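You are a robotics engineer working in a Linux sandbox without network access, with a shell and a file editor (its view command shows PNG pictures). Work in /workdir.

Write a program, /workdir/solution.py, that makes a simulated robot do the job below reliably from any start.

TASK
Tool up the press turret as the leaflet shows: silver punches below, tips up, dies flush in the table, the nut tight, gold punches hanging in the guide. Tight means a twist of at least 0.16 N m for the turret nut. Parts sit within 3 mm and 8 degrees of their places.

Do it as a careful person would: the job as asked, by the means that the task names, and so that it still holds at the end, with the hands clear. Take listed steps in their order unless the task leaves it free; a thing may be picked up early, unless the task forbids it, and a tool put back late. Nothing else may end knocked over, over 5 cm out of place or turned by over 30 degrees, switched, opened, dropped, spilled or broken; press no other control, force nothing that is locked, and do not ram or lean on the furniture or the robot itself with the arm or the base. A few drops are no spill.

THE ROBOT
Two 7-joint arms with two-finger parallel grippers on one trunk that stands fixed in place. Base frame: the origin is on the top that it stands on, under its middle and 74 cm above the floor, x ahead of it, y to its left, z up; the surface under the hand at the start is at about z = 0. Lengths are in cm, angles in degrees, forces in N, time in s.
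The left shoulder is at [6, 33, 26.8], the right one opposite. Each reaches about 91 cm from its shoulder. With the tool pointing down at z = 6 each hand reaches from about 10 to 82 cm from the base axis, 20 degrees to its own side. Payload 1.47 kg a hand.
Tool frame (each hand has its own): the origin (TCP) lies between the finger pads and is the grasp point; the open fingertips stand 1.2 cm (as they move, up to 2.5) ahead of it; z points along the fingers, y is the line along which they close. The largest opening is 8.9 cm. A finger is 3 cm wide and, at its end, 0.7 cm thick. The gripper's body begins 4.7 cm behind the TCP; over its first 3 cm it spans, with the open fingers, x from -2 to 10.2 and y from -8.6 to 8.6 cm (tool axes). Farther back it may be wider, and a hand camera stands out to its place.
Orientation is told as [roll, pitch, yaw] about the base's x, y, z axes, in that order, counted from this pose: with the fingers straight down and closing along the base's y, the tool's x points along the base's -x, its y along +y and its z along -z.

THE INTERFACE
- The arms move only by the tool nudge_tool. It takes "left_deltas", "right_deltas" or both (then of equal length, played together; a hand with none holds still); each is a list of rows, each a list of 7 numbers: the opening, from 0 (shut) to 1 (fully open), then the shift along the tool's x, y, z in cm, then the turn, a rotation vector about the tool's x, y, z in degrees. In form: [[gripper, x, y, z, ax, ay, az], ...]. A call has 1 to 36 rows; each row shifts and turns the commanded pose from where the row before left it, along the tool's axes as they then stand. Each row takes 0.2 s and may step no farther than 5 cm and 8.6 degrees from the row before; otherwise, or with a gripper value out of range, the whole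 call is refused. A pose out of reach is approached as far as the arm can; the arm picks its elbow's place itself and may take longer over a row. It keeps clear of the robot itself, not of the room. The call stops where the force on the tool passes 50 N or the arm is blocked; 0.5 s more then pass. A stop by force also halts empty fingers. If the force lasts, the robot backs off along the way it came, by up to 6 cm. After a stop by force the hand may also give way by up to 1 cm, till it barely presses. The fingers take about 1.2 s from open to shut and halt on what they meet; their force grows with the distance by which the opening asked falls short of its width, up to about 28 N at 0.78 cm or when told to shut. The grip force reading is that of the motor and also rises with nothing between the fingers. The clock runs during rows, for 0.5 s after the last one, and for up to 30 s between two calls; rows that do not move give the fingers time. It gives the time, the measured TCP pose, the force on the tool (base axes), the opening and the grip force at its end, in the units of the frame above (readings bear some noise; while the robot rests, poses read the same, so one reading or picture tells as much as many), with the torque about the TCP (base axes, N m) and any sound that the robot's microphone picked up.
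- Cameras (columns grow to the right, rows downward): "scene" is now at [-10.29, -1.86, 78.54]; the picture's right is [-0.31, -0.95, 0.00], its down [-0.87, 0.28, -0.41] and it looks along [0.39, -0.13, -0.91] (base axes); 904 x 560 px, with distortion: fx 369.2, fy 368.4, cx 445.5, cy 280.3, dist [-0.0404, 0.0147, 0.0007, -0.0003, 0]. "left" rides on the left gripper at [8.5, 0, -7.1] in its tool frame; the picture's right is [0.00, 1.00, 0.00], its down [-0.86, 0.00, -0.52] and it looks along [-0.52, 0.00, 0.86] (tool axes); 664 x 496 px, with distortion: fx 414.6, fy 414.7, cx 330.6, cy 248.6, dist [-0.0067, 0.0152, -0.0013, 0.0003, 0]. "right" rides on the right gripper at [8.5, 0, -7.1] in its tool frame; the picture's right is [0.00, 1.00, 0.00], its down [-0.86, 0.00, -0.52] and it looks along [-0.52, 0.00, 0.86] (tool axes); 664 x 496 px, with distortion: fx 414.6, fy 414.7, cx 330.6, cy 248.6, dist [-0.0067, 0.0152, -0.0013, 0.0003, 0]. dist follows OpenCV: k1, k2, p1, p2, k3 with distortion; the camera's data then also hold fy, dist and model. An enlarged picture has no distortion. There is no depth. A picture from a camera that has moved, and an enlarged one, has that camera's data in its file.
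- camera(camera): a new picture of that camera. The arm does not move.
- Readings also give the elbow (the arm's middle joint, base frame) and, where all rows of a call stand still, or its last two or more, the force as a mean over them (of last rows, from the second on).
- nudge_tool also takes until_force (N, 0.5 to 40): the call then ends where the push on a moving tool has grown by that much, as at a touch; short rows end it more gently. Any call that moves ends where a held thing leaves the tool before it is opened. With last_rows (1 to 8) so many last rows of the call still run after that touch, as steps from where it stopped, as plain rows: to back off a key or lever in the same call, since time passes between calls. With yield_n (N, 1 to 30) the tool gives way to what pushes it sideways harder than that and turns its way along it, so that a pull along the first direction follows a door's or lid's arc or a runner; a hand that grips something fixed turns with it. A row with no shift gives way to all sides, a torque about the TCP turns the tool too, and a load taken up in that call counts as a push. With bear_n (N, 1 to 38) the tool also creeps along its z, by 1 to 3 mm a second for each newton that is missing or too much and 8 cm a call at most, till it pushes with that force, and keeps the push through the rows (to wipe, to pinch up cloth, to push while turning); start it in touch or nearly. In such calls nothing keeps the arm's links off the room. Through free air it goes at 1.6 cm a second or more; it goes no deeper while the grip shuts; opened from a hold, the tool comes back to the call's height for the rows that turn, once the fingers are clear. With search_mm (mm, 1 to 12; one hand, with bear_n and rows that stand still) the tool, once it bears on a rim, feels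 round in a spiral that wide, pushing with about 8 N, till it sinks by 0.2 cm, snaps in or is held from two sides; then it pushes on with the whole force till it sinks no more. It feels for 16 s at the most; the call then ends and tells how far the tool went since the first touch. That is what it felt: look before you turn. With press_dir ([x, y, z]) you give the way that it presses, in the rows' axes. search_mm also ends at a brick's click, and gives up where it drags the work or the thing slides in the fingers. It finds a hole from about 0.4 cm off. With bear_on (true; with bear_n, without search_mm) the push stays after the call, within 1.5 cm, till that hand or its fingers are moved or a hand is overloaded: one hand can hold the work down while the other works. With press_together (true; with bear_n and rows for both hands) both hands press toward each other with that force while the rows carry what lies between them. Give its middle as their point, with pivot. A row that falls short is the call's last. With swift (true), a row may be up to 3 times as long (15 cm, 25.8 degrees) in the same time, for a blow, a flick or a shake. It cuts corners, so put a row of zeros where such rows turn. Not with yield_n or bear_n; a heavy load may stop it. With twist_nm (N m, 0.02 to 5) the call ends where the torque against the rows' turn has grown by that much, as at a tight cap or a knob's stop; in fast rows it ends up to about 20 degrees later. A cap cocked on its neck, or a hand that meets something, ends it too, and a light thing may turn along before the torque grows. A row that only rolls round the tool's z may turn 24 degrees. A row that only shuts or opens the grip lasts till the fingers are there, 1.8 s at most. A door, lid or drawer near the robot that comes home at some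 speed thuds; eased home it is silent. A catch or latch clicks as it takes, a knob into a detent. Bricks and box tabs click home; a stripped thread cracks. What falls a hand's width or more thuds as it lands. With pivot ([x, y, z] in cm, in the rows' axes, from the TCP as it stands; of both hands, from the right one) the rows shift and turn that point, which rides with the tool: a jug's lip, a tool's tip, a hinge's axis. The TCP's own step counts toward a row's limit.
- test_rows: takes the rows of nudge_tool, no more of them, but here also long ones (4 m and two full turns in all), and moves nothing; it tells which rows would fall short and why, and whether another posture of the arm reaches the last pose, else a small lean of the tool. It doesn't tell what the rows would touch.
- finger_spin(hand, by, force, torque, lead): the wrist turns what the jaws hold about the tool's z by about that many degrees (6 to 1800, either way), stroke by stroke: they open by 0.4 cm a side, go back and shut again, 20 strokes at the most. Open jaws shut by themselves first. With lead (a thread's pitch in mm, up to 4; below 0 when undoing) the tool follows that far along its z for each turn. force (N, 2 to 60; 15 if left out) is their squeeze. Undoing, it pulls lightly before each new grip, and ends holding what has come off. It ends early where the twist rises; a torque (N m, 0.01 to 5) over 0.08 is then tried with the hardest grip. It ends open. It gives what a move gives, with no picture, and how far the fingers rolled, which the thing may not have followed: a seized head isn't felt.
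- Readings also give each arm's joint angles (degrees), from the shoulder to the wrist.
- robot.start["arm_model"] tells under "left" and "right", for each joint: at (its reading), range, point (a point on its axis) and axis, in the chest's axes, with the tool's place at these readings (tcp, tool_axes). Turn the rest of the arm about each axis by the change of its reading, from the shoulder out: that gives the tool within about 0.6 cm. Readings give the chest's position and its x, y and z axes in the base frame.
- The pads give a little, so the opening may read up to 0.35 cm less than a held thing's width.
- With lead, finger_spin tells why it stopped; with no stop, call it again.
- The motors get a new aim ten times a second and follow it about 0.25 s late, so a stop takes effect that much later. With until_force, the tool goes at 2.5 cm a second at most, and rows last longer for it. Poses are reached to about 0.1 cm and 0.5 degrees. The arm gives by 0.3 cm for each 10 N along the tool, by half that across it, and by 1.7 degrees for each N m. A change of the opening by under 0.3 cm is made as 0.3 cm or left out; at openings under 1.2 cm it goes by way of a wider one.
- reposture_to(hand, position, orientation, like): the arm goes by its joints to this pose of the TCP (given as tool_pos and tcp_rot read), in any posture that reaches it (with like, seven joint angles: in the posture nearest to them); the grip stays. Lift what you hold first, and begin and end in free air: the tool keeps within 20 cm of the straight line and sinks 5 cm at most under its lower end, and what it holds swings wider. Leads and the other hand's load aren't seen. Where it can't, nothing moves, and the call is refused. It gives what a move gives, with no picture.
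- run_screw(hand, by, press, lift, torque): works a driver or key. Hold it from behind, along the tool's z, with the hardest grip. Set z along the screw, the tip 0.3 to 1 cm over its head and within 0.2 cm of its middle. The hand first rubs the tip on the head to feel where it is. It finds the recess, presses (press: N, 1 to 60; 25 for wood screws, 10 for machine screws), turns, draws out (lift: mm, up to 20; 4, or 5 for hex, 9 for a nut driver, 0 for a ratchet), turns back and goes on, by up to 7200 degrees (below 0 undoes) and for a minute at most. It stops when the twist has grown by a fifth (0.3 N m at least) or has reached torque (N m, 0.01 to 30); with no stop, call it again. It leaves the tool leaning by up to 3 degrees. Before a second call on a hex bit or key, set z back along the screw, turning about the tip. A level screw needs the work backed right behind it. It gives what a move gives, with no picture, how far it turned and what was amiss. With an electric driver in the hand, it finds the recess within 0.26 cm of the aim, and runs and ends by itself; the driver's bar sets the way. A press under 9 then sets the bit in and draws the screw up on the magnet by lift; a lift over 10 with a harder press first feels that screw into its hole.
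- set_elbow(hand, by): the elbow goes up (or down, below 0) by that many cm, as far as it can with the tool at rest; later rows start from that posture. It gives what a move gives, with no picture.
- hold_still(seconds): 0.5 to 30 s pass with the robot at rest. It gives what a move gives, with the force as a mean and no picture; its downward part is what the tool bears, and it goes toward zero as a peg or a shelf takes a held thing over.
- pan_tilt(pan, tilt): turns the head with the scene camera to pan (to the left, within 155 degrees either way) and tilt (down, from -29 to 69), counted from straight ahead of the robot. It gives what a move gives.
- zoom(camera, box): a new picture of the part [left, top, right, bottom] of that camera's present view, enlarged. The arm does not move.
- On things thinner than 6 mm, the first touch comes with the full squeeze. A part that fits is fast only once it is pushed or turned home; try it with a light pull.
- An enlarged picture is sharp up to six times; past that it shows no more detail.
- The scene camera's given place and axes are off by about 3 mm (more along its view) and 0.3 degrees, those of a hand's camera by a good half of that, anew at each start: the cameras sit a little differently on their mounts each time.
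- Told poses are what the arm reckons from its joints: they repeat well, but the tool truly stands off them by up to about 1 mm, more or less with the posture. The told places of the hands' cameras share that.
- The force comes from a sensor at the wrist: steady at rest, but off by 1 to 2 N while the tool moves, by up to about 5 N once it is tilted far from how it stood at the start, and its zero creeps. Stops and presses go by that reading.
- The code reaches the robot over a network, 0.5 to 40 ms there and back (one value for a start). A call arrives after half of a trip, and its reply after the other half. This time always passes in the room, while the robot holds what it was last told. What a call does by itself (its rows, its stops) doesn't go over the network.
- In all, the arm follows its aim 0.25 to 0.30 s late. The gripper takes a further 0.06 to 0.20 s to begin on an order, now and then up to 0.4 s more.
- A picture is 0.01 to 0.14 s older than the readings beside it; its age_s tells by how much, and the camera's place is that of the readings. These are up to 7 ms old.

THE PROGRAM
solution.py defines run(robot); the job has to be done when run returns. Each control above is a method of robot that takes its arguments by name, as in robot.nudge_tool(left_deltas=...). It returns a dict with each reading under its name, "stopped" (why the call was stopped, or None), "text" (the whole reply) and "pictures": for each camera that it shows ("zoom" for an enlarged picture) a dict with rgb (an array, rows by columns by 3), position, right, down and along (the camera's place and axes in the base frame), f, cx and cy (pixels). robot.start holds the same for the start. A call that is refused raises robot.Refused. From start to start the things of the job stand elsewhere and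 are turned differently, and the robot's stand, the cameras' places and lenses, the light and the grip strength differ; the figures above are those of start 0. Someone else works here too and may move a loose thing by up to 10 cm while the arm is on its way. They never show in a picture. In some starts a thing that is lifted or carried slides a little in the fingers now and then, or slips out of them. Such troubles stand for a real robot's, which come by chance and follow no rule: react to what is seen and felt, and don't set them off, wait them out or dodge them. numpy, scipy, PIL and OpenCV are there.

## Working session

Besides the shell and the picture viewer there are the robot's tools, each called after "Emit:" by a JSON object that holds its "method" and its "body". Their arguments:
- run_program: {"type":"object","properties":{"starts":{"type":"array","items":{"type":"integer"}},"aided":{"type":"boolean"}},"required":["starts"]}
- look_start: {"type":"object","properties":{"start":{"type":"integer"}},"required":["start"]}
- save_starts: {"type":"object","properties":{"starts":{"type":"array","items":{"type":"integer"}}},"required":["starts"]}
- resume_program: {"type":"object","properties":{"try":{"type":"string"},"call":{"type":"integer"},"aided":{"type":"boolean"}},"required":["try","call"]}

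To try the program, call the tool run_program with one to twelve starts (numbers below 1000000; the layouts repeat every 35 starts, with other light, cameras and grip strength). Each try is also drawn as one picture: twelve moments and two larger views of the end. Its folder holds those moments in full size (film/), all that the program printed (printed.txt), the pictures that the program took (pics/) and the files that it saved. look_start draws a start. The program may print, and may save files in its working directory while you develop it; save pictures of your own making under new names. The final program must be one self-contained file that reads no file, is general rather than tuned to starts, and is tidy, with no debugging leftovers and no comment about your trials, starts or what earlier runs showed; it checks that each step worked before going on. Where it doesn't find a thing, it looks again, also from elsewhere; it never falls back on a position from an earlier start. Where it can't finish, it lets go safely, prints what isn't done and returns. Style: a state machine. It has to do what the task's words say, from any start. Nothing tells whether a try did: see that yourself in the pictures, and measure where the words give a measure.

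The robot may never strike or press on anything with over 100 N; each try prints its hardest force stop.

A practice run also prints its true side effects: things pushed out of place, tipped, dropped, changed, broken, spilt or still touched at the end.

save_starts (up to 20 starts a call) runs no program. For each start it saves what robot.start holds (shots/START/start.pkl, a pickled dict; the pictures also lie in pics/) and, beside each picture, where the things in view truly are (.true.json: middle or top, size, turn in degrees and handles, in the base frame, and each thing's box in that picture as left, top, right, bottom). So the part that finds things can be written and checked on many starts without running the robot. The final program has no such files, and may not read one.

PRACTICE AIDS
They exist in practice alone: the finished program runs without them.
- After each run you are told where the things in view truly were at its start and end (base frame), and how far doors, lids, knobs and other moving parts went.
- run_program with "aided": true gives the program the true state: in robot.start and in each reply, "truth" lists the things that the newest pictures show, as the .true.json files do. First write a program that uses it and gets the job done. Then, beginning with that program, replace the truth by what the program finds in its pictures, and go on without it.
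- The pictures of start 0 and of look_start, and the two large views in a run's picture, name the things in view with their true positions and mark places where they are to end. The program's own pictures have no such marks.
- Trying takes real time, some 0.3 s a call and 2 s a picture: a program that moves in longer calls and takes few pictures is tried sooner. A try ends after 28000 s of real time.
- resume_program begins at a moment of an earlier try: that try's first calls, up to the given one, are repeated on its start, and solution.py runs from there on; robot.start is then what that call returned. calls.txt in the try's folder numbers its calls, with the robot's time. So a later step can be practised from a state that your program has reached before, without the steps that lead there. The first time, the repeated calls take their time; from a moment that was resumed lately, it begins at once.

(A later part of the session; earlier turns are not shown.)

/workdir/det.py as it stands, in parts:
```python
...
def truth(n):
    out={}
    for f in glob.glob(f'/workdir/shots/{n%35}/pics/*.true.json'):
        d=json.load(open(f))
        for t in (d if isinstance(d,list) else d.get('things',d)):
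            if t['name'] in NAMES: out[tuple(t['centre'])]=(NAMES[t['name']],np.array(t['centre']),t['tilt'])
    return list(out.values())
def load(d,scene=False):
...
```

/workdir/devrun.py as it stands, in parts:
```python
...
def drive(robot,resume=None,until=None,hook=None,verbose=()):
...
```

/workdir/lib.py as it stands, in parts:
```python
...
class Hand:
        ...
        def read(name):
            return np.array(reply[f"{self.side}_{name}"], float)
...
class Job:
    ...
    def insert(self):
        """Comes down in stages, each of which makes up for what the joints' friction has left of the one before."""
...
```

```bash
cd /workdir; cat src/p9_plan.py; cat devh.py devv.py build.sh
```

```text
# ---------------------------------------------------------------------------------------------------------------------
# Planning: how to take a part, and how to bring it to its seat or, for a better grip, to a free place
# ---------------------------------------------------------------------------------------------------------------------

@dataclass(eq=False)
class Kind:
    """Where the parts of one shape belong, and how they are held.  Heights count from a part's foot."""
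    shape: Shape
    spots: list                                         # its places in the receiver's frame, seen from above
    receiver: Shape
    seat: float                                         # the height of its foot over the receiver's
    entry: float                                        # how far over its seat it meets the receiver
    width: float                                        # between the fingers
    band: tuple                                         # the stretch that has this width
    sunk: float                                         # up to here the receiver is in the fingers' way
    holds: list                                         # the grips that suit the seat, the best first: see `grips`
    rights_itself: float = 0                            # from this lean it settles on its foot

    def drop(self, grip):
        """How far over its seat the part has to be let go from this grip (the tool's pose in its frame)."""
        tips = place(grip, [(x, 0, fingertip(self.width)) for x in (-1.5, 1.5)])
        return max(0.0, self.sunk + 0.12 - tips[:, 2].min())

    def standing_tilts(self):
        return [] if self.shape is UPPER else sorted({0, self.rights_itself / 2, self.rights_itself})

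    def lying_tilt(self):
        return {LOWER: 94, UPPER: 86}.get(self.shape, 90)


MIDDLE = [np.zeros(3)]
LEAFLET_ORDER = [
    Kind(LOWER, STATIONS, HUB, 1.6, 2.4, 1.4, (1.45, 4.75), 2.4,
         [(-25, 2.7, 0), (-32, 2.7, 0), (-18, 2.9, -0.45), (12, 3.5, 0.45), (-40, 2.7, 0), (-40, 1.6, 0), (-32, 1.6, 0)]),
    Kind(TABLE, MIDDLE, HUB, 5.8, 12.8, 3.3, (3.0, 7.06), 5.8, [(0, 5.6, 0), (-9, 5.4, 0), (9, 5.4, 0)], 12),
    Kind(DIE, STATIONS, TABLE, 1.2, 1.8, 2.4, (0.08, 1.72), 1.8,
         [(-6, 0.85, 0), (6, 0.85, 0), (0, 0.95, -0.45), (0, 0.95, 0.45), (-15, 0.8, 0), (15, 0.8, 0)], 25),
    Kind(GUIDE, MIDDLE, HUB, 13.0, 5.6, 3.3, (2.0, 3.46), 2.0, [(0, 2.25, 0), (-9, 2.25, 0), (9, 2.25, 0)], 12),
    Kind(NUT, MIDDLE, HUB, 16.6, 2.0, 3.2, (0.52, 1.68), 0.0, [(0, 0.55, 0)], 20),
    Kind(UPPER, STATIONS, GUIDE, -3.8, 5.8, 1.9, (5.9, 6.7), 5.8,
         [(0, 5.65, 0), (-15, 5.4, 0), (15, 5.4, 0), (-30, 4.8, 0), (30, 4.8, 0), (-40, 4.8, 0)])]
KINDS = {kind.shape: kind for kind in LEAFLET_ORDER}
SPINS = [turn(Z, 7.5 * k) for k in range(48)]
MOST_DROP, MOST_TILT = 1.2, 62
RELEASE_GAP = 0.8                                       # by how much the fingers open to let go


@functools.lru_cache(maxsize=None)
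def grips(kind, slant, depth, offset=0):
    """Poses of the tool in the part's frame, the best first.

    The tool stands at this slant to the part, its fingers reach down to this height, and their tips' middle lies about
    this far off the part's axis.
    """
    tip, options = fingertip(kind.width), []
    axis = np.outer(np.arange(kind.band[0] + 0.025, kind.band[1], 0.05), Z)
    grip = DOWN @ turn(Y, slant) @ shift(0, 0, -tip)
    grip = raised(grip, depth + 1.5 * abs(math.sin(math.radians(slant))))
    for sideways in np.arange(-2.4, 2.5, 0.15):
        x, _, z = place(inverse(shift(sideways, 0, 0) @ grip), axis).T
        touch = (np.abs(x) < 1.3) & (z < tip - 0.2 * abs(math.sin(math.radians(slant)))) & (z > tip - 3)
        if 0.05 * touch.sum() > 0.55:
            firmness = min(0.05 * touch.sum(), 2.0) - 0.2 * abs(x[touch].mean()) - 0.8 * abs(sideways - offset)
            options.append((-firmness, shift(sideways, 0, 0) @ grip))
    return [grip for _, grip in easiest(options)]


def levelled(thing):
    """The thing's pose, turned about its own axis till its y is level."""
    return placed(turn(Z, heading(thing.pose[:3, 2])) @ turn(Y, lean(thing.pose)), thing.pose[:3, 3])


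def way_in(tool):
    """The direction from which the fingers come round a part: from above, but square to the line of their closing."""
    return unit(Z - tool[2, 1] * tool[:3, 1])


@dataclass
class Picking:
    thing: Thing
    hand: Hand
    tool: np.ndarray
    grip: np.ndarray                                    # the tool's pose in the part's frame
    opening: float

    def hover(self):
        """The tool's pose with the fingers over the thing."""
        rise = place(self.thing.pose, self.thing.shape.skin)[:, 2].max() + 1.5 - place(self.tool, hand_boxes(2.0)[2])[:, 2].min()
        return shift(max(6.0, rise) * way_in(self.tool)) @ self.tool


class Planner:
    def __init__(self, rig):
        self.rig, self.room = rig, rig.room

    def with_postures(self, options, hands, obstacles, most):
        """Adds a hand and its effort to the options (effort, tool pose, ...), till each hand has enough of them."""
        found = []
        for hand in hands:
            reached = ((effort + self.rig.effort(hand, tool, obstacles), hand, tool, *rest) for effort, tool, *rest in easiest(options))
            found += itertools.islice((option for option in reached if option[0] < 25), most)
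        return easiest(found)

    def pickings(self, thing, hold, hands):
        """(effort, picking) for the ways to take the thing with such a hold."""
        kind, options = KINDS[thing.shape], []
        obstacles = self.room.obstacles(without=[thing]).above(self.room.floor(thing.middle) + 0.1)
        ends = [np.eye(4), shift(DIE.length * Z) @ turn(Y, 180)] if thing.shape is DIE else [np.eye(4)]
        for end, spin in itertools.product(ends, SPINS[::2] if grips(kind, *hold) else ()):
            pose = levelled(thing) @ end @ spin
            tool = pose @ grips(kind, *hold)[0]
            if angle_between(tool[:3, 2], -Z) > MOST_TILT or abs(tool[2, 1]) > 0.2:
                continue
            grip = next((grip for grip in grips(kind, *hold) if self.room.fingers_over_floor(pose @ grip, kind.width + 1.2) > 0.15), None)
            if grip is not None:
                effort, opening = min((crowding(obstacles.to_gripper(pose @ grip, kind.width + gap)) + extra, kind.width + gap)
                                      for gap, extra in ((2.0, 0), (1.1, 0.5)))
                options.append((effort + 3 * abs(tool[2, 1]), pose @ grip, grip, opening))
        return [(effort + 0.5 * (hand is not self.rig.working), Picking(thing, hand, *rest))
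                for effort, hand, *rest in self.with_postures(options, hands, obstacles, 5)]

    def receiver(self, kind):
        return next(thing for thing in (self.room.hub, *self.room.fitted) if thing.shape is kind.receiver)

    def free_spots(self, kind):
        """Those near the robot come first, as not every hand and grip gets there."""
        pose = self.receiver(kind).pose
        return [spot for spot in sorted(kind.spots, key=lambda spot: place(pose, spot)[0]) if not any(
            thing.shape is kind.shape and flat_distance(thing.middle, place(pose, spot)) < 1.5 for thing in self.room.fitted)]

    def seatings(self, kind, spot, grip, hand):
        """(effort, hand, tool pose, seat in the receiver's frame) for the ways to seat a part that is held with this grip."""
        if kind.drop(grip) > MOST_DROP:
            return []
        receiver, options = self.receiver(kind).pose, []
        obstacles = self.room.obstacles().above(receiver[2, 3] + kind.seat + kind.sunk + 0.1)
        for spin in SPINS if kind.shape.round else [turn(Z, 72 * k) for k in range(5)]:
            seat = shift(spot + kind.seat * Z) @ spin
            tool = receiver @ seat @ shift(0, 0, kind.drop(grip)) @ grip
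            options.append((crowding(obstacles.to_gripper(tool, kind.width + RELEASE_GAP)), tool, seat))
        return self.with_postures(options, [hand], obstacles, 6)

    def free_places(self, without=()):
        """Places on the floor with room all round, the best first."""
        places = floor_places(self.room, 3.0)
        beyond = self.room.beyond_mat(places)
        places = places[(beyond < -3.5) | ((beyond > 4) & (beyond < 9) & (np.abs(places[:, 0] - self.room.mat.pose[0, 3]) < 10))]
        points = self.room.obstacles(without).points[::3, :2]
        room = np.array([np.linalg.norm(points - spot[:2], axis=1).min() for spot in places])
        merit = np.minimum(room, 9) - 2 * (places[:, 2] < MAT_TOP) - 0.04 * np.abs(places[:, 1])
        return [places[k] for k in np.argsort(-merit) if room[k] > 3]

    def settings(self, kind, grip, hand, tilts, without=()):
        """Yields (tool pose, the part's pose) for ways to set a held part down, leaning by one of the tilts."""
        obstacles = self.room.obstacles(without)
        for spot in self.free_places(without)[:14]:
            options = []
            for tilt, spin in itertools.product(tilts, SPINS[::4]):
                pose = shift(spot) @ spin @ resting(kind.shape, tilt, 0)
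                pose = min((pose @ roll for roll in ([np.eye(4)] if tilt == 0 else levelling(grip))), key=lambda p: (p @ grip)[2, 2])
                tool = pose @ grip
                if angle_between(tool[:3, 2], -Z) <= MOST_TILT + 4 and self.room.fingers_over_floor(tool, kind.width + 1.2) > 0.08:
                    gap = min(obstacles.to_gripper(tool, kind.width + 1.2), obstacles.to_part(kind.shape, pose) - 1)
                    options.append((crowding(gap - 0.5) + 0.02 * (tilt if tilt < 45 else 0), tool, pose))
            for effort, _, tool, pose in self.with_postures(options, [hand], obstacles, 12):
                if effort < 4:
                    yield tool, pose

    def direct(self, things):
        """(effort, picking) for the ways to take one of these like things straight to a seat."""
        kind, options = KINDS[things[0].shape], []
        for spot in self.free_spots(kind):
            known = {}

            def seating(hand, grip):
                if (hand, id(grip)) not in known:
                    known[hand, id(grip)] = min((option[0] for option in self.seatings(kind, spot, grip, hand)), default=math.inf)
                return known[hand, id(grip)]

            for rank, hold in enumerate(kind.holds):
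                if options and options[0][0] < 0.5 * rank + 2.5:
                    break
                hands = [hand for hand in self.rig.hands if seating(hand, grips(kind, *hold)[0]) < math.inf]
                options = easiest(options + [(effort + 0.5 * rank + seating(picking.hand, picking.grip), picking) for thing in things
                                             for effort, picking in (self.pickings(thing, hold, hands) if hands else ())])
            if options:
                break
        return options

    def any_pickings(self, thing):
        """(effort, picking) for the ways to take the thing with any grip, the more upright the hand the better."""
        kind, options = KINDS[thing.shape], []
        for slant, depth in itertools.product(range(-120, 121, 15), (kind.holds[0][1], kind.band[0] + 0.1)):
            options += [(effort + angle_between(picking.tool[:3, 2], -Z) / 40, picking)
                        for effort, picking in self.pickings(thing, (slant, depth), self.rig.hands)[:2]]
        return easiest(options)

    def detours(self, thing, depth=2):
        """Yields (picking, tilts) for ways to put the thing down, leaning by one of the tilts, where it is better to take."""
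        kind, options = KINDS[thing.shape], self.any_pickings(thing)
        for tilts in (kind.standing_tilts(), [kind.lying_tilt()])[:depth]:
            for _, picking in options[:14]:
                if next(self.stagings(kind, picking.grip, picking.hand, tilts, [thing]), None):
                    yield picking, tilts

    def stagings(self, kind, grip, hand, tilts, without=()):
        """Yields those settings from which the part can be taken on to its seat."""
        loose = self.room.loose
        for tool, pose in itertools.islice(self.settings(kind, grip, hand, tilts, without), 40):
            standing = lean(pose) < 45
            thing = Thing(kind.shape, placed(aligned(pose, Z), (*pose[:2, 3], self.room.floor(pose[:3, 3]))) if standing else pose)
            self.room.loose = [other for other in loose if other not in without]
            try:
                onward = self.direct([thing])
                good = onward and onward[0][0] < 12 or not standing and next(self.detours(thing, 1), None)
            finally:
                self.room.loose = loose
            if good:
                yield tool, pose


def levelling(grip):
    """The two turns of a part about its axis that bring the fingers' line of closing along its y."""
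    return [turn(Z, degrees - heading(grip[:3, 1])) for degrees in (90, -90)]


"""dev hooks: logging of fits / calls, pickling"""
import sys; sys.path.insert(0,'/workdir')
import lib, pickle, time, numpy as np
np.set_printoptions(precision=2,suppress=True,linewidth=200)
class Counted:
    def __init__(s,robot,n=0): s.r=robot; s.n=n; s.clock=0; s.Refused=robot.Refused; s.start=robot.start; s.verbose=False
    def __getattr__(s,k):
        if k.startswith('__') or k=='r': raise AttributeError(k)
        f=getattr(s.r,k)
        def g(**a):
            r=f(**a); s.n+=1; s.clock=r.get('clock',s.clock)
            if k=='test_rows' and 'fall short' in r['text']: print(f'   [{s.n}] test:',r['text'][:300])
            if k!='test_rows':
                odd=[l for l in r['text'].split('\n') if any(w in l for w in ('reach','stopped','sound','heard','thud','click','rolled','search','went'))]
                if odd: print(f'   [{s.n}] {k}:',odd)
            if s.verbose: print(r['text'])
            return r
        return g
    def __getstate__(s): return dict(n=s.n,clock=s.clock)
    def __setstate__(s,d): s.__dict__.update(d)
def pack(v):
    import cv2
    return dict(cam=v.camera.name,png=cv2.imencode('.png',v.rgb)[1],told=v.told,f=v.f,centre=v.centre,depth=v.depth)
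def unpack(d,cams):
    import cv2
    t=d['told']; v=lib.View(cams[d['cam']],dict(rgb=cv2.imdecode(d['png'],1),position=t[:3,3],right=t[:3,0],down=t[:3,1],along=t[:3,2],f=d['f'],cx=d['centre'][0],cy=d['centre'][1]))
    v.depth=d['depth']; return v
def log_fits():
    f0=lib.fit
    def f(shape,pose,views,*a,**k):
        r=f0(shape,pose,views,*a,**k)
        print(f'      fit {shape.name}: {r.pose[:3,3]} lean {lib.lean(r.pose):.1f} yaw {lib.heading(r.pose[:3,0]):.1f} score {r.score:.2f} moved {r.pose[:3,3]-pose[:3,3]}')
        return r
    lib.fit=f
def quiet():
    sys.stdout=open('log.txt','w',buffering=1)

def _by_name(s):
    for k,v in vars(lib).items():
        if v is s: return (_get,(k,))
def _get(k): return getattr(lib,k)
lib.Shape.__reduce__=_by_name
import json,cv2,numpy as np,glob
def loadpic(f):
    c=json.load(open(f.replace('.png','.json'))); c={k:(np.array(v) if isinstance(v,list) else v) for k,v in c.items()}
    c['rgb']=cv2.imread(f)[...,::-1].copy(); return c
def overlay(view,items,crop=None,scale=1.0,pad=15):
    im=cv2.resize(view.rgb,None,fx=scale,fy=scale,interpolation=cv2.INTER_CUBIC); allp=[]
    for it in items:
        shape,pose=it[:2]
        pts,uv,depth,n=view.drawn(shape,pose,shape.spacing); sh=view.shows(uv,depth)
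        if sh.sum()<2: continue
        uv=uv[sh];n=n[sh]; off,sure=view.nearest_edges(uv,n,max(1,0.02*view.f/np.median(depth)))
        allp.append(uv)
        for p,s in zip(uv,sure):
            col=it[2] if len(it)>2 else ((0,255,0) if s>.4 else (255,0,0))
            cv2.circle(im,tuple(np.round(((p+.5)*scale-.5)*16).astype(int)),12,col,-1,cv2.LINE_AA,4)
    if crop and allp:
        a=np.vstack(allp)*scale; lo=np.maximum(a.min(0)-pad,0).astype(int); hi=(a.max(0)+pad).astype(int); im=im[lo[1]:hi[1],lo[0]:hi[0]]
    return im
def tile(ims,out='/workdir/tmp/a.png',width=1900):
    rows=[[]];w=0
    for i in ims:
        if w+i.shape[1]>width and rows[-1]: rows.append([]);w=0
        rows[-1].append(i);w+=i.shape[1]+3
    R=[]
    for r in rows:
        h=max(i.shape[0] for i in r); R.append(np.hstack([np.pad(i,((0,h-i.shape[0]+3),(0,3),(0,0))) for i in r]))
    W=max(r.shape[1] for r in R); cv2.imwrite(out,np.vstack([np.pad(r,((0,0),(0,W-r.shape[1]),(0,0))) for r in R])[...,::-1])
#!/bin/sh
cd /workdir; cat src/p*.py > lib.py
```

```bash
cd /workdir; ls runs; cat runs/020_start1/log.txt | head -150; ls runs/020_start1; python3 -c "
import json
d=json.load(open('shots/1/'+sorted(__import__('os').listdir('shots/1'))[0])) if 0 else None
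import glob
f=glob.glob('shots/1/**/*scene*.true.json',recursive=True); print(f); print(open(f[0]).read()[:1500])"; nproc; free -g
```

```text
003_start1
004_start0
005_start0
006_start0
007_start0
008_start1
009_start0
010_start0
011_start0
012_start0
013_start0
014_start25
014_start5
015_start0
015_start13
015_start17
015_start22
015_start28
015_start4
016_start0
016_start11
016_start12
016_start13
016_start14
016_start15
016_start22
016_start24
016_start28
016_start33
016_start4
016_start5
017_start1
018_start1
019_start1
020_start1
021_start1
== [111] t=0 real=0 fetch  right
      fit sight lower punch: [36.84 12.82  0.8 ] lean 0.0 yaw 0.0 score 0.62/0.61 moved [-0.01 -0.01  0.  ] [ 0.03  0.01 -0.  ]
      settle [117] at [36.83 12.82 11.55] err [-0.01  0.01 -0.01] F [-0.6 -0.4  0.3] T [ 0.06 -0.1  -0.01] w 3.43 
      feel [118] at [36.94 12.8   6.23] err [ 0.1  -0.01  0.07] F [-0.8 -0.2  0.1] T [ 0.03 -0.12  0.  ] w 3.43 
      settle [119] at [36.82 12.83  6.1 ] err [-0.02  0.02 -0.06] F [-0.7 -0.3  0.2] T [ 0.04 -0.12 -0.01] w 3.43 
      grip [120] at [36.82 12.83  6.09] err  F [-0.8 -0.1  1.4] T [ 0.08 -0.11 -0.01] w 1.35 
== [121] t=187 real=18 carry lower punch left
== [121] t=187 real=18 set_aside lower punch left
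      feel [124] at [38.95 13.96  6.11] err [ 0.03 -0.06  0.07] F [-0.8  0.2  1.5] T [ 0.05 -0.1   0.01] w 1.35 
      grip [125] at [38.94 13.98  6.  ] err  F [-0.6 -0.4  0.2] T [ 0.05 -0.11  0.01] w 2.16 
      examine [38.93 14.02  4.2 ] -> ('lower punch', array([38.89, 14.  ,  4.27]), 0)
== [135] t=210 real=48 choose  left
     plan lower punch [38.89 14.    4.27] left yaw -119 lean 18 3.4 None
== [135] t=210 real=49 fetch  left
      fit sight lower punch: [38.91 13.99  0.8 ] lean 0.1 yaw 0.0 score 0.61/0.64 moved [-0.04 -0.06  0.  ] [ 0.05  0.08 -0.  ]
      settle [141] at [39.5  15.09 11.76] err [-0.01  0.02  0.01] F [-0.4 -0.4 -0.3] T [ 0.04 -0.06  0.  ] w 3.41 
      feel [142] at [39.47 15.09  6.32] err [-0.04  0.02 -0.03] F [-0.5 -0.3 -0.3] T [ 0.03 -0.06  0.01] w 3.41 
      settle [145] at [39.48 15.08  6.37] err [-0.03  0.01  0.02] F [-0.5 -0.4 -0.2] T [ 0.05 -0.06  0.01] w 3.41 
      grip [146] at [39.48 15.08  6.37] err  F [-0.5 -0.4 -0.2] T [ 0.07 -0.07  0.01] w 1.35 
== [147] t=227 real=69 carry lower punch left
== [150] t=238 real=84 insert lower punch left
      fit line_up lower punch: [ 21.87 -14.05   6.12] lean 0.5 yaw -0.0 score 0.51/0.74 moved [ 0.07  0.06 -0.14] [-0.04 -0.01  0.  ]
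      fit line_up hub: [ 25.46 -12.91   0.93] lean 0.0 yaw -90.1 score 0.56/0.00 moved [0.07 0.04 0.13] [ 0.02 -0.02 -0.12]
      settle [155] at [ 20.66 -14.2   10.9 ] err [ 0.05 -0.07  0.06] F [ 0.   0.1 -1.4] T [-0.01 -0.02 -0.01] w 1.35 
   [156] nudge_tool: ["stopped in row 7 (left hand): the force on the tool changed by as much as was asked; the commanded pose now lies on the row's line, as far along as the tool got"]
      feel [156] at [ 20.64 -14.13  10.4 ] err [ 0.03 -0.    2.31] F [ 0.2  0.  -1.6] T [ 0.    0.   -0.01] w 1.35 stopped in row 7 (left hand): the force on the tool changed by as much as was asked; the commanded pose now lies on the row's line, as far along as the tool got
   [157] nudge_tool: ['the left tool went since the first touch: [-0.23, 0.2, -0.56]', 'stopped in row 4 (left hand): it sank and bears again, or is held from two sides; the commanded pose is now the measured one']
      grip [158] at [ 20.93 -13.93   8.13] err  F [ 0.1 -0.2 -0.9] T [ 0.01 -0.02 -0.01] w 2.16 
== [159] t=266 real=214 check  left
      fit check lower punch: [ 21.89 -14.08   2.61] lean 0.1 yaw -0.1 score 0.39/0.51 moved [-0.02 -0.02  0.08] [ 0.07 -0.1  -0.  ]
== [160] t=266 real=215 choose  left
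     plan lower punch [34.3  -9.07  4.32] right yaw 138 lean 25 3.4 None
== [160] t=266 real=216 fetch  left
      fit sight lower punch: [34.32 -9.1   0.8 ] lean 0.0 yaw 0.0 score 0.55/0.71 moved [-0.04  0.04  0.  ] [-0.01  0.    0.  ]
      settle [167] at [34.98 -9.71 11.66] err [-0.03 -0.01  0.04] F [0.  0.3 0.1] T [-0.05 -0.02  0.  ] w 3.43 
      feel [168] at [34.95 -9.67  6.17] err [-0.05  0.03 -0.05] F [-0.1  0.3  0.2] T [-0.05 -0.03  0.  ] w 3.41 
      settle [172] at [34.96 -9.67  6.27] err [-0.04  0.03  0.05] F [-0.1  0.2  0.1] T [-0.05 -0.03  0.  ] w 3.43 
      grip [173] at [34.96 -9.68  6.27] err  F [-0.3  0.   0.8] T [-0.07  0.01  0.01] w 1.35 
== [174] t=292 real=250 carry lower punch right
== [177] t=301 real=266 insert lower punch right
      fit line_up lower punch: [23.09 -9.9   6.19] lean 0.6 yaw -52.6 score 0.51/0.77 moved [-0.12 -0.02  0.07] [-0.38  0.3  -0.  ]
      fit line_up hub: [ 25.44 -12.99   0.93] lean 0.0 yaw -90.0 score 0.58/0.00 moved [ 0.06 -0.04  0.13] [-0.01 -0.01 -0.01]
      settle [182] at [22.78 -9.27 10.58] err [-0.03  0.04  0.05] F [-0.3  0.6 -0.9] T [-0.07 -0.03 -0.04] w 1.35 
      feel [183] at [22.85 -9.33  7.84] err [ 0.04 -0.02  0.06] F [ 0.5 -0.2  2.4] T [-0.11 -0.06 -0.04] w 1.35 
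      grip [184] at [22.89 -9.25  7.76] err  F [0.8 0.8 3.1] T [-0.06 -0.01 -0.04] w 2.16 
== [185] t=313 real=308 check  right
      fit check lower punch: [23.28 -9.94  2.35] lean 0.1 yaw -52.5 score 0.35/0.64 moved [ 0.03  0.03 -0.17] [-0.11  0.02  0.  ]
== [186] t=313 real=309 choose  right
     plan lower punch [31.29  5.35  4.31] left yaw -134 lean 25 3.4 None
== [186] t=313 real=309 fetch  right
      fit sight lower punch: [31.34  5.34  0.8 ] lean 0.0 yaw -0.0 score 0.60/0.73 moved [-0.02 -0.01 -0.  ] [-0.02 -0.01  0.  ]
      settle [194] at [31.96  6.01 11.59] err [-0.01  0.02 -0.02] F [-0.5 -0.6  0. ] T [ 0.07 -0.05 -0.02] w 3.35 
      feel [195] at [32.06  6.02  6.22] err [0.09 0.02 0.01] F [-0.5 -0.5  0.1] T [ 0.07 -0.07  0.  ] w 3.35 
      settle [197] at [31.95  6.    6.2 ] err [-0.02  0.   -0.01] F [-0.6 -0.7 -0.1] T [ 0.07 -0.06 -0.01] w 3.35 
      grip [198] at [31.95  6.    6.19] err  F [-0.5 -0.5 -0.1] T [ 0.05 -0.07  0.  ] w 1.4 
== [199] t=337 real=344 carry lower punch left
== [201] t=345 real=358 insert lower punch left
      fit line_up lower punch: [ 25.42 -16.61   6.3 ] lean 0.5 yaw 90.4 score 0.47/0.69 moved [-0.02  0.06  0.04] [-0.3  0.3 -0. ]
      fit line_up hub: [ 25.41 -12.89   0.9 ] lean 0.0 yaw -90.0 score 0.56/0.00 moved [0.02 0.06 0.1 ] [ 0.02 -0.01 -0.05]
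      settle [206] at [ 25.34 -17.63  10.51] err [-0.06 -0.02  0.07] F [-0.2  0.2 -1. ] T [-0.03 -0.02 -0.02] w 1.4 
      feel [207] at [ 25.42 -17.64   7.78] err [ 0.02 -0.03  0.09] F [-0.1  0.3 -0.4] T [-0.06  0.   -0.01] w 1.4 
      grip [208] at [ 25.42 -17.64   7.77] err  F [-0.1  0.3 -0.3] T [-0.03  0.   -0.01] w 2.21 
== [209] t=356 real=390 check  left
      fit check lower punch: [ 25.42 -16.63   2.41] lean 0.1 yaw 90.0 score 0.37/0.78 moved [ 0.02 -0.01 -0.09] [ 0.04 -0.    0.  ]
== [210] t=356 real=391 choose  left
     plan lower punch [20.83 18.54  4.26] left yaw 118 lean 25 3.4 None
== [210] t=356 real=391 fetch  left
      fit sight lower punch: [20.78 18.53  0.8 ] lean 0.0 yaw -0.0 score 0.52/0.54 moved [0.01 0.04 0.  ] [-0.    0.03  0.  ]
      settle [216] at [21.21 17.69 11.58] err [-0.   -0.03 -0.03] F [-0.1  0.1 -0.1] T [-0.02  0.   -0.01] w 3.41 
      feel [217] at [21.31 17.63  6.26] err [ 0.1  -0.09  0.05] F [-0.3 -0.1 -0.1] T [ 0.01 -0.03 -0.02] w 3.41 
      settle [221] at [21.28 17.77  6.23] err [0.07 0.05 0.02] F [-0.3  0.   0. ] T [-0.01 -0.03 -0.03] w 3.41 
      grip [222] at [21.28 17.77  6.22] err  F [-0.4  0.   0. ] T [-0.01 -0.04 -0.02] w 1.4 
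== [223] t=373 real=416 carry lower punch left
== [225] t=380 real=428 insert lower punch left
      fit line_up lower punch: [27.49 -9.9   6.11] lean 0.1 yaw -127.9 score 0.55/0.79 moved [ 0.04 -0.01  0.04] [-0.21 -0.12  0.  ]
      fit line_up hub: [ 25.43 -12.98   0.89] lean 0.0 yaw -90.0 score 0.57/0.00 moved [ 0.05 -0.03  0.09] [-0.    0.01 -0.02]
      settle [230] at [28.18 -9.27 10.52] err [ 0.03 -0.01  0.05] F [-0.3 -0.3 -0.8] T [ 0.04 -0.04  0.  ] w 1.4 
      feel [231] at [28.09 -9.28  7.83] err [-0.06 -0.02  0.11] F [-0.3 -0.5 -0.7] T [ 0.06 -0.06 -0.01] w 1.4 
      grip [232] at [28.09 -9.28  7.84] err  F [-0.2 -0.5  0. ] T [ 0.05 -0.04 -0.02] w 2.16 
== [233] t=391 real=455 check  left
      fit check lower punch: [27.61 -9.94  2.39] lean 0.0 yaw -127.5 score 0.43/0.78 moved [-0.02  0.03 -0.1 ] [-0.04 -0.01  0.  ]
== [234] t=391 real=456 choose  left
     plan lower punch [33.6  -1.57  4.31] left yaw 131 lean 25 3.4 None
== [234] t=391 real=456 fetch  left
      fit sight lower punch: [33.59 -1.56  0.8 ] lean 0.0 yaw -0.0 score 0.62/0.86 moved [-0.01  0.01 -0.  ] [ 0.04 -0.02 -0.  ]
      settle [241] at [34.12 -2.22 11.68] err [-0.07  0.03  0.07] F [-0.2  0.2 -0.1] T [-0.02 -0.02  0.  ] w 3.35 
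      feel [242] at [34.19 -2.21  6.18] err [ 0.    0.05 -0.03] F [-0.2  0.2  0. ] T [-0.03 -0.03 -0.01] w 3.35 
      settle [245] at [34.2  -2.24  6.22] err [0.01 0.02 0.01] F [-0.3  0.1  0. ] T [-0.01 -0.03 -0.02] w 3.35 
      grip [246] at [34.22 -2.26  6.29] err  F [-0.4 -0.2  0.1] T [ 0.01 -0.04 -0.02] w 1.4 
== [247] t=409 real=478 carry lower punch left
== [249] t=412 real=484 insert lower punch left
      fit line_up lower punch: [ 28.96 -14.03   6.23] lean 0.8 yaw 164.9 score 0.57/0.81 moved [-0.01 -0.01  0.04] [-0.73  0.23  0.01]
      fit line_up hub: [ 25.36 -12.94   0.91] lean 0.0 yaw -90.1 score 0.52/0.00 moved [-0.02  0.01  0.11] [-0.    0.   -0.11]
      settle [254] at [ 29.84 -14.42  10.62] err [ 0.04 -0.02  0.05] F [-0.5 -0.2 -0.7] T [ 0.02 -0.07 -0.03] w 1.4 
      feel [255] at [ 29.74 -14.45   7.89] err [-0.06 -0.05  0.07] F [-0.4 -0.1 -0.4] T [ 0.   -0.07 -0.02] w 1.4 
      grip [256] at [ 29.79 -14.46   7.9 ] err  F [-0.4 -0.1  0.2] T [ 0.   -0.07 -0.02] w 2.21 
== [257] t=424 real=511 check  left
      fit check lower punch: [ 28.92 -14.1    2.35] lean 0.2 yaw 164.9 score 0.40/0.81 moved [ 0.01 -0.01 -0.17] [0.17 0.08 0.  ]
== [258] t=424 real=512 choose  left
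     plan die table [ 37.29 -26.47   4.44] left yaw 180 lean 0 5.3 None
== [258] t=424 real=512 fetch  left
      fit sight die table: [ 37.32 -26.45   0.81] lean 0.1 yaw 53.9 score 0.72/0.00 moved [-0.02  0.03  0.01] [0.14 0.04 0.15]
      settle [265] at [ 37.32 -26.47  14.38] err [-0.01 -0.01 -0.  ] F [ 0.  -0.1 -0.7] T [-0.01  0.02  0.  ] w 5.28 
      feel [266] at [ 37.32 -26.43   9.03] err [-0.01  0.03  0.05] F [ 0.  -0.1 -0.7] T [0.01 0.01 0.  ] w 5.28 
      settle [270] at [ 37.31 -26.47   9.01] err [-0.02 -0.01  0.03] F [ 0.1  0.1 -0.5] T [-0.02  0.03  0.  ] w 5.28 
      grip [271] at [ 37.28 -26.47   9.04] err  F [ 0.7 -0.6 -0.6] T [-0.1   0.02  0.01] w 3.28 
== [272] t=439 real=532 carry die table left
== [274] t=445 real=541 insert die table left
      fit line_up die table: [ 25.33 -12.87  21.14] lean 0.4 yaw -89.4 score 0.71/0.00 moved [-0.02  0.07  0.03] [0.02 0.38 0.19]
      settle [279] at [ 25.43 -13.02  28.01] err [ 0.04 -0.03  0.01] F [ 0.1 -0.1 -6.2] T [ 0.    0.03 -0.02] w 3.28 
      feel [280] at [ 25.44 -12.99  15.58] err [ 0.05 -0.   -0.02] F [-3.2 -0.4 -5.6] T [-0.02  0.11 -0.02] w 3.28 
      feel [281] at [ 25.44 -13.01  15.07] err [ 0.05 -0.02 -0.03] F [-0.7 -0.2 -5.7] T [0.05 0.06 0.01] w 3.28 
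      grip [282] at [ 25.43 -13.02  15.05] err  F [ 0.1  0.  -0.6] T [-0.01  0.   -0.02] w 4.03 
== [283] t=460 real=581 check  left
      fit check die table: [ 25.41 -12.96   6.68] lean 0.1 yaw -90.1 score 0.62/0.00 moved [ 0.02 -0.01  0.28] [ 0.    0.12 -0.12]
== [284] t=460 real=582 choose  left
     plan die [41.62 -3.68  1.74] left yaw 128 lean 7 4.4 None
== [284] t=460 real=582 fetch  left
      fit sight die: [41.61 -3.68  0.81] lean 0.0 yaw -0.0 score 0.69/0.65 moved [ 0.01 -0.01  0.01] [ 0.02 -0.   -0.  ]
      settle [291] at [41.95 -3.85  9.72] err [0.1  0.03 0.01] F [ 0.1  0.  -0.4] T [ 0.    0.03 -0.01] w 4.37 
      feel [292] at [41.72 -3.85  4.22] err [-0.09  0.06 -0.09] F [ 0.2  0.1 -0.5] T [-0.02  0.04 -0.01] w 4.37 
      settle [296] at [41.76 -3.84  4.38] err [-0.05  0.07  0.07] F [ 0.2 -0.1 -0.6] T [ 0.01  0.04 -0.01] w 4.37 
      grip [297] at [41.76 -3.84  4.37] err  F [ 0.2 -0.1 -0.6] T [-0.01  0.05 -0.01] w 2.39 
== [298] t=478 real=606 carry die left
== [300] t=484 real=616 insert die left
      fit line_up die: [ 21.87 -14.08  10.97] lean 0.7 yaw 15.3 score 0.73/0.67 moved [-0.03  0.05  0.1 ] [-0.55 -0.17 -0.  ]
      fit line_up die table: [ 25.5  -12.91   6.49] lean 0.1 yaw -90.0 score 0.31/0.00 moved [0.11 0.03 0.09] [-0.    0.05  0.1 ]
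      settle [303] at [ 21.79 -14.23  13.34] err [-0.01 -0.03 -0.01] F [ 0.5 -0.1 -1.3] T [0.01 0.08 0.  ] w 2.39 
      feel [304] at [ 21.75 -14.18  12.32] err [-0.05  0.02  0.04] F [-1.4 -0.9 -1. ] T [-0.01  0.12  0.01] w 2.39 
      grip [305] at [ 21.81 -14.17  12.29] err  F [ 0.3  0.  -0.8] T [-0.01  0.04 -0.01] w 3.17 
== [306] t=492 real=636 check  left
      fit check die: [ 21.88 -14.09   7.9 ] lean 0.6 yaw 15.0 score 0.49/0.68 moved [-0.08 -0.02  0.21] [ 0.11 -0.61 -0.  ]
== [307] t=492 real=636 choose  left
     plan die [18.92 12.24  1.74] right yaw 165 lean 5 4.4 None
== [307] t=492 real=637 fetch  left
      fit sight die: [18.94 12.21  0.81] lean 0.0 yaw 0.0 score 0.77/0.75 moved [ 0.   -0.02  0.01] [-0. -0.  0.]
      settle [314] at [19.17 12.16  9.72] err [0.   0.01 0.01] F [-0.5  0.4 -0.5] T [-0.06 -0.06 -0.01] w 4.37 
      feel [315] at [19.24 12.19  4.28] err [ 0.07  0.04 -0.03] F [-0.5  0.5 -0.6] T [-0.07 -0.06 -0.01] w 4.37 
      settle [319] at [19.13 12.21  4.27] err [-0.04  0.06 -0.04] F [-0.4  0.5 -0.6] T [-0.07 -0.05 -0.02] w 4.37 
      grip [320] at [19.14 12.21  4.27] err  F [-0.4  0.3 -0.6] T [-0.07 -0.03 -0.01] w 2.39 
== [321] t=518 real=670 carry die right
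== [323] t=525 real=681 insert die right
      fit line_up die: [22.87 -9.88 11.04] lean 0.3 yaw -53.0 score 0.77/0.85 moved [-0.18  0.11  0.07] [-0.39  0.04  0.  ]
      fit line_up die table: [ 25.47 -13.04   6.42] lean 0.0 yaw -90.4 score 0.25/0.00 moved [ 0.08 -0.09  0.02] [ 0.    0.01 -0.29]
      settle [328] at [23.29 -9.99 13.29] err [-0.07 -0.01  0.07] F [-0.4  0.6 -1.4] T [-0.09 -0.06 -0.03] w 2.39 
      feel [329] at [23.4  -9.92 12.26] err [0.04 0.06 0.08] F [-3.8  0.4  0.7] T [-0.07  0.02 -0.03] w 2.39 
      grip [330] at [23.4  -9.92 12.25] err  F [-0.7  0.4 -0.7] T [-0.06 -0.1  -0.02] w 3.2 
== [331] t=535 real=709 check  right
      fit check die: [23.29 -9.89  7.9 ] lean 0.6 yaw -52.9 score 0.51/0.79 moved [-0.01  0.11  0.28] [-0.58 -0.24  0.  ]
== [332] t=535 real=710 choose  right
calls.txt
film
film.png
log.txt
pics
printed.txt
solution.py
state_0121.pkl
state_0135.pkl
state_0147.pkl
state_0150.pkl
state_0159.pkl
state_0160.pkl
state_0174.pkl
state_0177.pkl
state_0185.pkl
state_0186.pkl
state_0199.pkl
state_0201.pkl
state_0209.pkl
state_0210.pkl
state_0223.pkl
state_0225.pkl
state_0233.pkl
state_0234.pkl
state_0247.pkl
state_0249.pkl
state_0257.pkl
state_0258.pkl
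state_0272.pkl
state_0274.pkl
state_0283.pkl
state_0284.pkl
state_0298.pkl
state_0300.pkl
state_0306.pkl
state_0307.pkl
state_0321.pkl
state_0323.pkl
state_0331.pkl
state_0332.pkl
state_0347.pkl
state_0349.pkl
state_0354.pkl
state_0355.pkl
state_0366.pkl
state_0369.pkl
state_0378.pkl
state_0379.pkl
state_0391.pkl
state_0405.pkl
state_0417.pkl
state_0419.pkl
state_0427.pkl
state_0428.pkl
state_0440.pkl
state_0442.pkl
state_0451.pkl
state_0452.pkl
state_0463.pkl
state_0465.pkl
state_0471.pkl
state_0476.pkl
state_0477.pkl
state_0487.pkl
state_0489.pkl
state_0498.pkl
state_0499.pkl
state_0515.pkl
state_0517.pkl
state_0526.pkl
state_0527.pkl
state_0539.pkl
state_0541.pkl
state_0550.pkl
state_0551.pkl
state_0565.pkl
state_0567.pkl
state_0576.pkl
state_0577.pkl
state_0591.pkl
state_0593.pkl
state_0601.pkl
state_0602.pkl
state_0604.pkl
['shots/1/pics/000_scene.true.json']
{"time_s": 0.0, "things": [{"name": "die table", "centre": [37.4, -26.5, 4.4], "size": [10.4, 10.4, 7.2], "yaw": -90.0, "tilt": 0, "foot_top_z": [0.8, 8.0], "box": [455, 204, 503, 250]}, {"name": "punch guide", "centre": [37.4, -40.2, 2.6], "size": [10.4, 10.4, 3.6], "yaw": -90.0, "tilt": 0, "foot_top_z": [0.8, 4.4], "box": [511, 191, 555, 233]}, {"name": "lower punch", "centre": [34.4, -9.1, 4.2], "size": [1.9, 1.9, 6.8], "yaw": 5.0, "tilt": 0, "foot_top_z": [0.8, 7.6], "box": [402, 246, 413, 268]}, {"name": "turret die", "centre": [43.8, -13.7, 1.4], "size": [2.4, 2.4, 1.8], "yaw": -59.0, "tilt": 29, "foot_top_z": [-0.2, 3.0], "box": [408, 216, 420, 228]}, {"name": "upper punch", "centre": [25.2, -24.7, 4.2], "size": [1.9, 1.9, 6.8], "yaw": 155.0, "tilt": 0, "foot_top_z": [0.8, 7.6], "box": [489, 258, 500, 279]}, {"name": "lower punch", "centre": [33.7, -1.6, 4.2], "size": [1.9, 1.9, 6.8], "yaw": -142.0, "tilt":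 0, "foot_top_z": [0.8, 7.6], "box": [367, 259, 379, 281]}, {"name": "turret die", "centre": [25.5, 6.0, 1.7], "size": [2.4, 2.4, 1.8], "yaw": -38.0, "tilt": 0, "foot_top_z": [0.8, 2.6], "box": [341, 314, 355, 328]}, {"name": "upper punch", "centre": [19.2, -36.3, 4.2], "size": [1.9, 1.9, 6.8], "yaw": 101.0, "tilt": 0, "foot_top_z": [0.8, 7.6], "box": [552, 277, 560, 287]}, {"name": "lower punch", "centre": [31.4, 5.3, 4.2], "size": [1.9, 1.9, 6.8], "yaw": 77.0, "tilt": 0, "foot_top_z": [0.8, 7.6], "box": [336, 279, 350, 300]}, {"name": "turret die", "centre": [19.0,
2
               total        used        free      shared  buff/cache   available
Mem:               3           0           3           0           0           3
Swap:              0           0           0
```

```bash
cd /workdir; python3 - <<'E'
s=open('devh.py').read()
s=s.replace("""            if s.verbose: print(r['text'])
""","""            if s.verbose: print(r['text'])
            if r.get('truth') and r.get('pictures'): s.news(r['truth'])
""")
s=s.replace("""    def __getstate__(s)""","""    def news(s,truth):
        known=s.__dict__.setdefault('known',[])
        for t in (truth['things'] if isinstance(truth,dict) else truth):
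            c=t.get('centre')
            if c is None or not any(w in t['name'] for w in ('punch','die','nut','hub')): continue
            if not any(n==t['name'] and np.linalg.norm(np.subtract(c,p))<0.15 for n,p in known):
                known.append((t['name'],c)); print(f"      TRUTH [{s.n}] {t['name']} {c} tilt {t.get('tilt')} yaw {t.get('yaw')}")
    def __getstate__(s)""")
open('devh.py','w').write(s)
E
cat > solution.py <<'E'
import sys; sys.path.insert(0,'/workdir')
from devrun import *
def run(robot): drive(robot)
E
./build.sh; python3 -c "import devrun"
```

```text
(no output)
```

Emit:
{"method": "run_program", "body": {"starts": [1,4,13,17], "aided": true}}

```text
start 1: the program ran to its end; ended at 2577 s after 1852 calls; force stops 0; side effects: none; picture: runs/022_start1/film.png
truly, at the start (base frame, cm): die table middle [37.4, -26.5, 4.4], turned -90.0 degrees; punch guide middle [37.4, -40.2, 2.6], turned -90.0 degrees; lower punch middle [34.4, -9.1, 4.2], turned 5.0 degrees; turret die middle [43.8, -13.7, 1.4], turned -59.0 degrees; upper punch middle [25.2, -24.7, 4.2], turned 155.0 degrees; lower punch middle [33.7, -1.6, 4.2], turned -142.0 degrees; turret die middle [25.5, 6.0, 1.7], turned -38.0 degrees; upper punch middle [19.2, -36.3, 4.2], turned 101.0 degrees; lower punch middle [31.4, 5.3, 4.2], turned 77.0 degrees; turret die middle [19.0, 12.2, 1.7], turned -175.0 degrees; upper punch middle [20.9, -25.1, 4.2], turned 171.0 degrees; lower punch middle [36.9, 12.8, 4.2], turned -108.0 degrees; turret die middle [41.7, -3.7, 1.7], turned -11.0 degrees; upper punch middle [34.0, -17.0, 4.2], turned 89.0 degrees; lower punch middle [20.9, 18.5, 4.2], turned 63.0 degrees; turret die middle [43.9, -8.4, 1.4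], turned -25.0 degrees
truly, at the end (base frame, cm): die table middle [25.5, -13.0, 10.2], turned -90.0 degrees; punch guide middle [25.5, -13.0, 15.6], turned -18.0 degrees; turret die middle [27.7, -10.0, 8.7], turned 93.0 degrees; upper punch middle [26.6, -26.4, 1.6], turned -83.0 degrees; upper punch middle [27.6, -10.0, 13.4], turned 128.0 degrees; turret die middle [23.3, -10.0, 8.7], turned -65.0 degrees; upper punch middle [25.5, -16.7, 13.4], turned 107.0 degrees; lower punch middle [22.0, -14.1, 5.8], turned 22.0 degrees; turret die middle [22.0, -14.1, 8.7], turned 80.0 degrees; upper punch middle [21.9, -14.1, 13.4], turned 144.0 degrees; turret die middle [29.0, -14.1, 8.7], turned -161.0 degrees; upper punch middle [23.4, -10.0, 13.4], turned 153.0 degrees; turret nut middle [25.5, -13.0, 18.3], turned -31.0 degrees
left: {'upper punch': 1} setbacks 21 real 3701

start 4: the program ran to its end; ended at 1204 s after 669 calls; force stops 0; side effects: none; picture: runs/022_start4/film.png
truly, at the start (base frame, cm): die table middle [39.1, -23.3, 4.4], turned -80.0 degrees; punch guide middle [37.4, -40.2, 2.6], turned -90.0 degrees; lower punch middle [32.2, -2.7, 4.2], turned -169.0 degrees; turret die middle [20.1, 3.7, 1.7], turned 111.0 degrees; upper punch middle [20.4, -22.1, 4.2], turned 163.0 degrees; lower punch middle [25.1, -0.5, 4.2], turned 50.0 degrees; turret die middle [36.5, 18.2, 1.7], turned -121.0 degrees; upper punch middle [20.2, -26.7, 4.2], turned -45.0 degrees; lower punch middle [47.5, 17.5, 0.8], turned -88.0 degrees; turret die middle [39.4, 11.8, 1.7], turned 93.0 degrees; upper punch middle [19.7, -31.2, 4.2], turned 170.0 degrees; lower punch middle [23.4, 10.0, 4.2], turned -19.0 degrees; turret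 die middle [42.2, -6.6, 1.7], turned 29.0 degrees; lower punch middle [22.3, 18.7, 4.2], turned -43.0 degrees; turret die middle [42.4, 7.0, 1.7], turned -115.0 degrees; turret nut middle [36.5, -9.9, 1.7], turned 52.0 degrees
truly, at the end (base frame, cm): die table middle [25.5, -12.9, 10.2], turned -90.0 degrees; punch guide middle [25.5, -13.0, 15.6], turned -161.0 degrees; lower punch middle [22.0, -14.1, 5.8], turned 4.0 degrees; turret die middle [29.0, -14.1, 8.7], turned 40.0 degrees; upper punch middle [22.0, -14.2, 13.4], turned -88.0 degrees; turret die middle [27.7, -10.0, 8.7], turned -6.0 degrees; upper punch middle [27.6, -9.8, 13.4], turned -22.0 degrees; lower punch middle [29.0, -14.1, 5.8], turned 30.0 degrees; turret die middle [22.0, -14.0, 8.7], turned -53.0 degrees; upper punch middle [29.1, -14.0, 13.4], turned 125.0 degrees; turret die middle [25.5, -16.7, 8.7], turned 142.0 degrees; upper punch middle [23.2, -10.0, 13.4], turned -137.0 degrees; turret die middle [23.4, -9.9, 8.7], turned 157.0 degrees; upper punch middle [25.6, -16.6, 13.4], turned 43.0 degrees; turret nut middle [25.5, -13.0, 18.3], turned 30.0 degrees
left: {} setbacks 3 real 1925

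start 13: the program ran to its end; ended at 1531 s after 837 calls; force stops 0; side effects: none; picture: runs/022_start13/film.png
truly, at the start (base frame, cm): die table middle [37.4, 3.5, 4.4], turned -90.0 degrees; punch guide middle [37.4, -10.2, 2.6], turned -90.0 degrees; lower punch middle [19.6, 0.5, 4.2], turned -97.0 degrees; turret die middle [41.9, 30.5, 1.7], turned -55.0 degrees; upper punch middle [35.5, 24.2, 4.2], turned 172.0 degrees; lower punch middle [27.1, 24.9, 4.2], turned 174.0 degrees; turret die middle [45.4, 35.6, 1.2], turned -93.0 degrees; upper punch middle [24.9, 4.9, 4.2], turned -4.0 degrees; lower punch middle [35.6, 33.6, 4.2], turned -36.0 degrees; upper punch middle [25.3, -3.3, 4.2], turned -157.0 degrees; lower punch middle [39.1, 25.3, 4.2], turned -101.0 degrees; turret die middle [45.4, 43.5, 1.2], turned 87.0 degrees; upper punch middle [28.8, -8.5, 4.2], turned -90.0 degrees; turret die middle [26.5, 44.0, 1.7], turned 48.0 degrees; upper punch middle [24.9, -20.3, 0.8], turned -23.0 degrees; turret nut middle [40.0, 14.5, 1.7], turned -35.0 degrees
truly, at the end (base frame, cm): die table middle [25.5, 17.1, 10.2], turned -90.0 degrees; punch guide middle [25.5, 17.0, 15.6], turned -89.0 degrees; turret die middle [23.4, 20.0, 8.7], turned 145.0 degrees; upper punch middle [22.0, 15.8, 13.4], turned 29.0 degrees; lower punch middle [23.4, 20.1, 5.8], turned 168.0 degrees; turret die middle [27.7, 20.1, 8.7], turned 67.0 degrees; upper punch middle [39.1, -5.4, 1.6], turned -175.0 degrees; lower punch middle [25.5, 13.4, 5.8], turned -73.0 degrees; turret die middle [22.0, 15.9, 8.7], turned -26.0 degrees; upper punch middle [23.3, 20.0, 13.4], turned -77.0 degrees; lower punch middle [22.0, 15.9, 5.8],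 turned 143.0 degrees; turret die middle [29.0, 15.9, 8.7], turned -56.0 degrees; upper punch middle [25.6, 13.4, 13.4], turned -44.0 degrees; lower punch middle [29.0, 15.9, 5.8], turned -79.0 degrees; turret die middle [25.5, 13.4, 8.7], turned -129.0 degrees; upper punch middle [29.0, 15.9, 13.4], turned -154.0 degrees
left: {'upper punch': 1} setbacks 21 real 2304

start 17: the program ran to its end; ended at 1315 s after 705 calls; force stops 0; side effects: none; picture: runs/022_start17/film.png
truly, at the start (base frame, cm): die table middle [37.6, -32.2, 4.4], turned 166.0 degrees; punch guide middle [36.7, -47.8, 2.5], turned 67.0 degrees; lower punch middle [25.0, -23.2, 4.2], turned 66.0 degrees; turret die middle [42.1, 14.4, 1.7], turned -155.0 degrees; upper punch middle [35.8, -12.6, 4.2], turned -116.0 degrees; lower punch middle [23.9, 1.1, 4.2], turned -25.0 degrees; turret die middle [42.9, -5.0, 1.7], turned 76.0 degrees; lower punch middle [22.0, 13.3, 4.2], turned -13.0 degrees; turret die middle [40.7, 7.9, 1.7], turned 52.0 degrees; upper punch middle [20.8, -21.1, 4.2], turned -178.0 degrees; lower punch middle [29.7, 9.6, 4.2], turned -2.0 degrees; turret die middle [38.3, -4.0, 1.7], turned -36.0 degrees; upper punch middle [35.5, -18.1, 4.2], turned 85.0 degrees; lower punch middle [21.5, 18.6, 4.2], turned 157.0 degrees; turret die middle [23.4, 6.1, 1.7], turned 126.0 degrees; turret nut middle [42.6, -12.9, 1.7], turned -148.0 degrees
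truly, at the end (base frame, cm): die table middle [25.5, -13.0, 10.2], turned 54.0 degrees; punch guide middle [25.6, -13.0, 15.6], turned -162.0 degrees; turret die middle [22.0, -14.1, 8.7], turned 8.0 degrees; upper punch middle [23.4, -10.1, 13.4], turned -162.0 degrees; lower punch middle [29.0, -14.2, 5.8], turned -4.0 degrees; turret die middle [25.5, -16.7, 8.7], turned 158.0 degrees; upper punch middle [27.7, -10.0, 13.4], turned -83.0 degrees; lower punch middle [22.0, -14.1, 5.8], turned -91.0 degrees; turret die middle [23.4, -10.0, 8.7], turned 117.0 degrees; upper punch middle [29.1, -14.2, 13.4], turned -121.0 degrees; lower punch middle [25.5, -16.7, 5.8], turned -29.0 degrees; turret die middle [27.7, -10.0, 8.7], turned 64.0 degrees; upper punch middle [22.0, -14.2, 13.4], turned 154.0 degrees; turret die middle [29.0, -14.2, 8.7], turned -140.0 degrees; upper punch middle [25.6, -16.7, 13.4], turned 124.0 degrees; turret nut middle [25.5, -13.0, 18.3], turned -113.0 degrees
left: {} setbacks 2 real 2148
```

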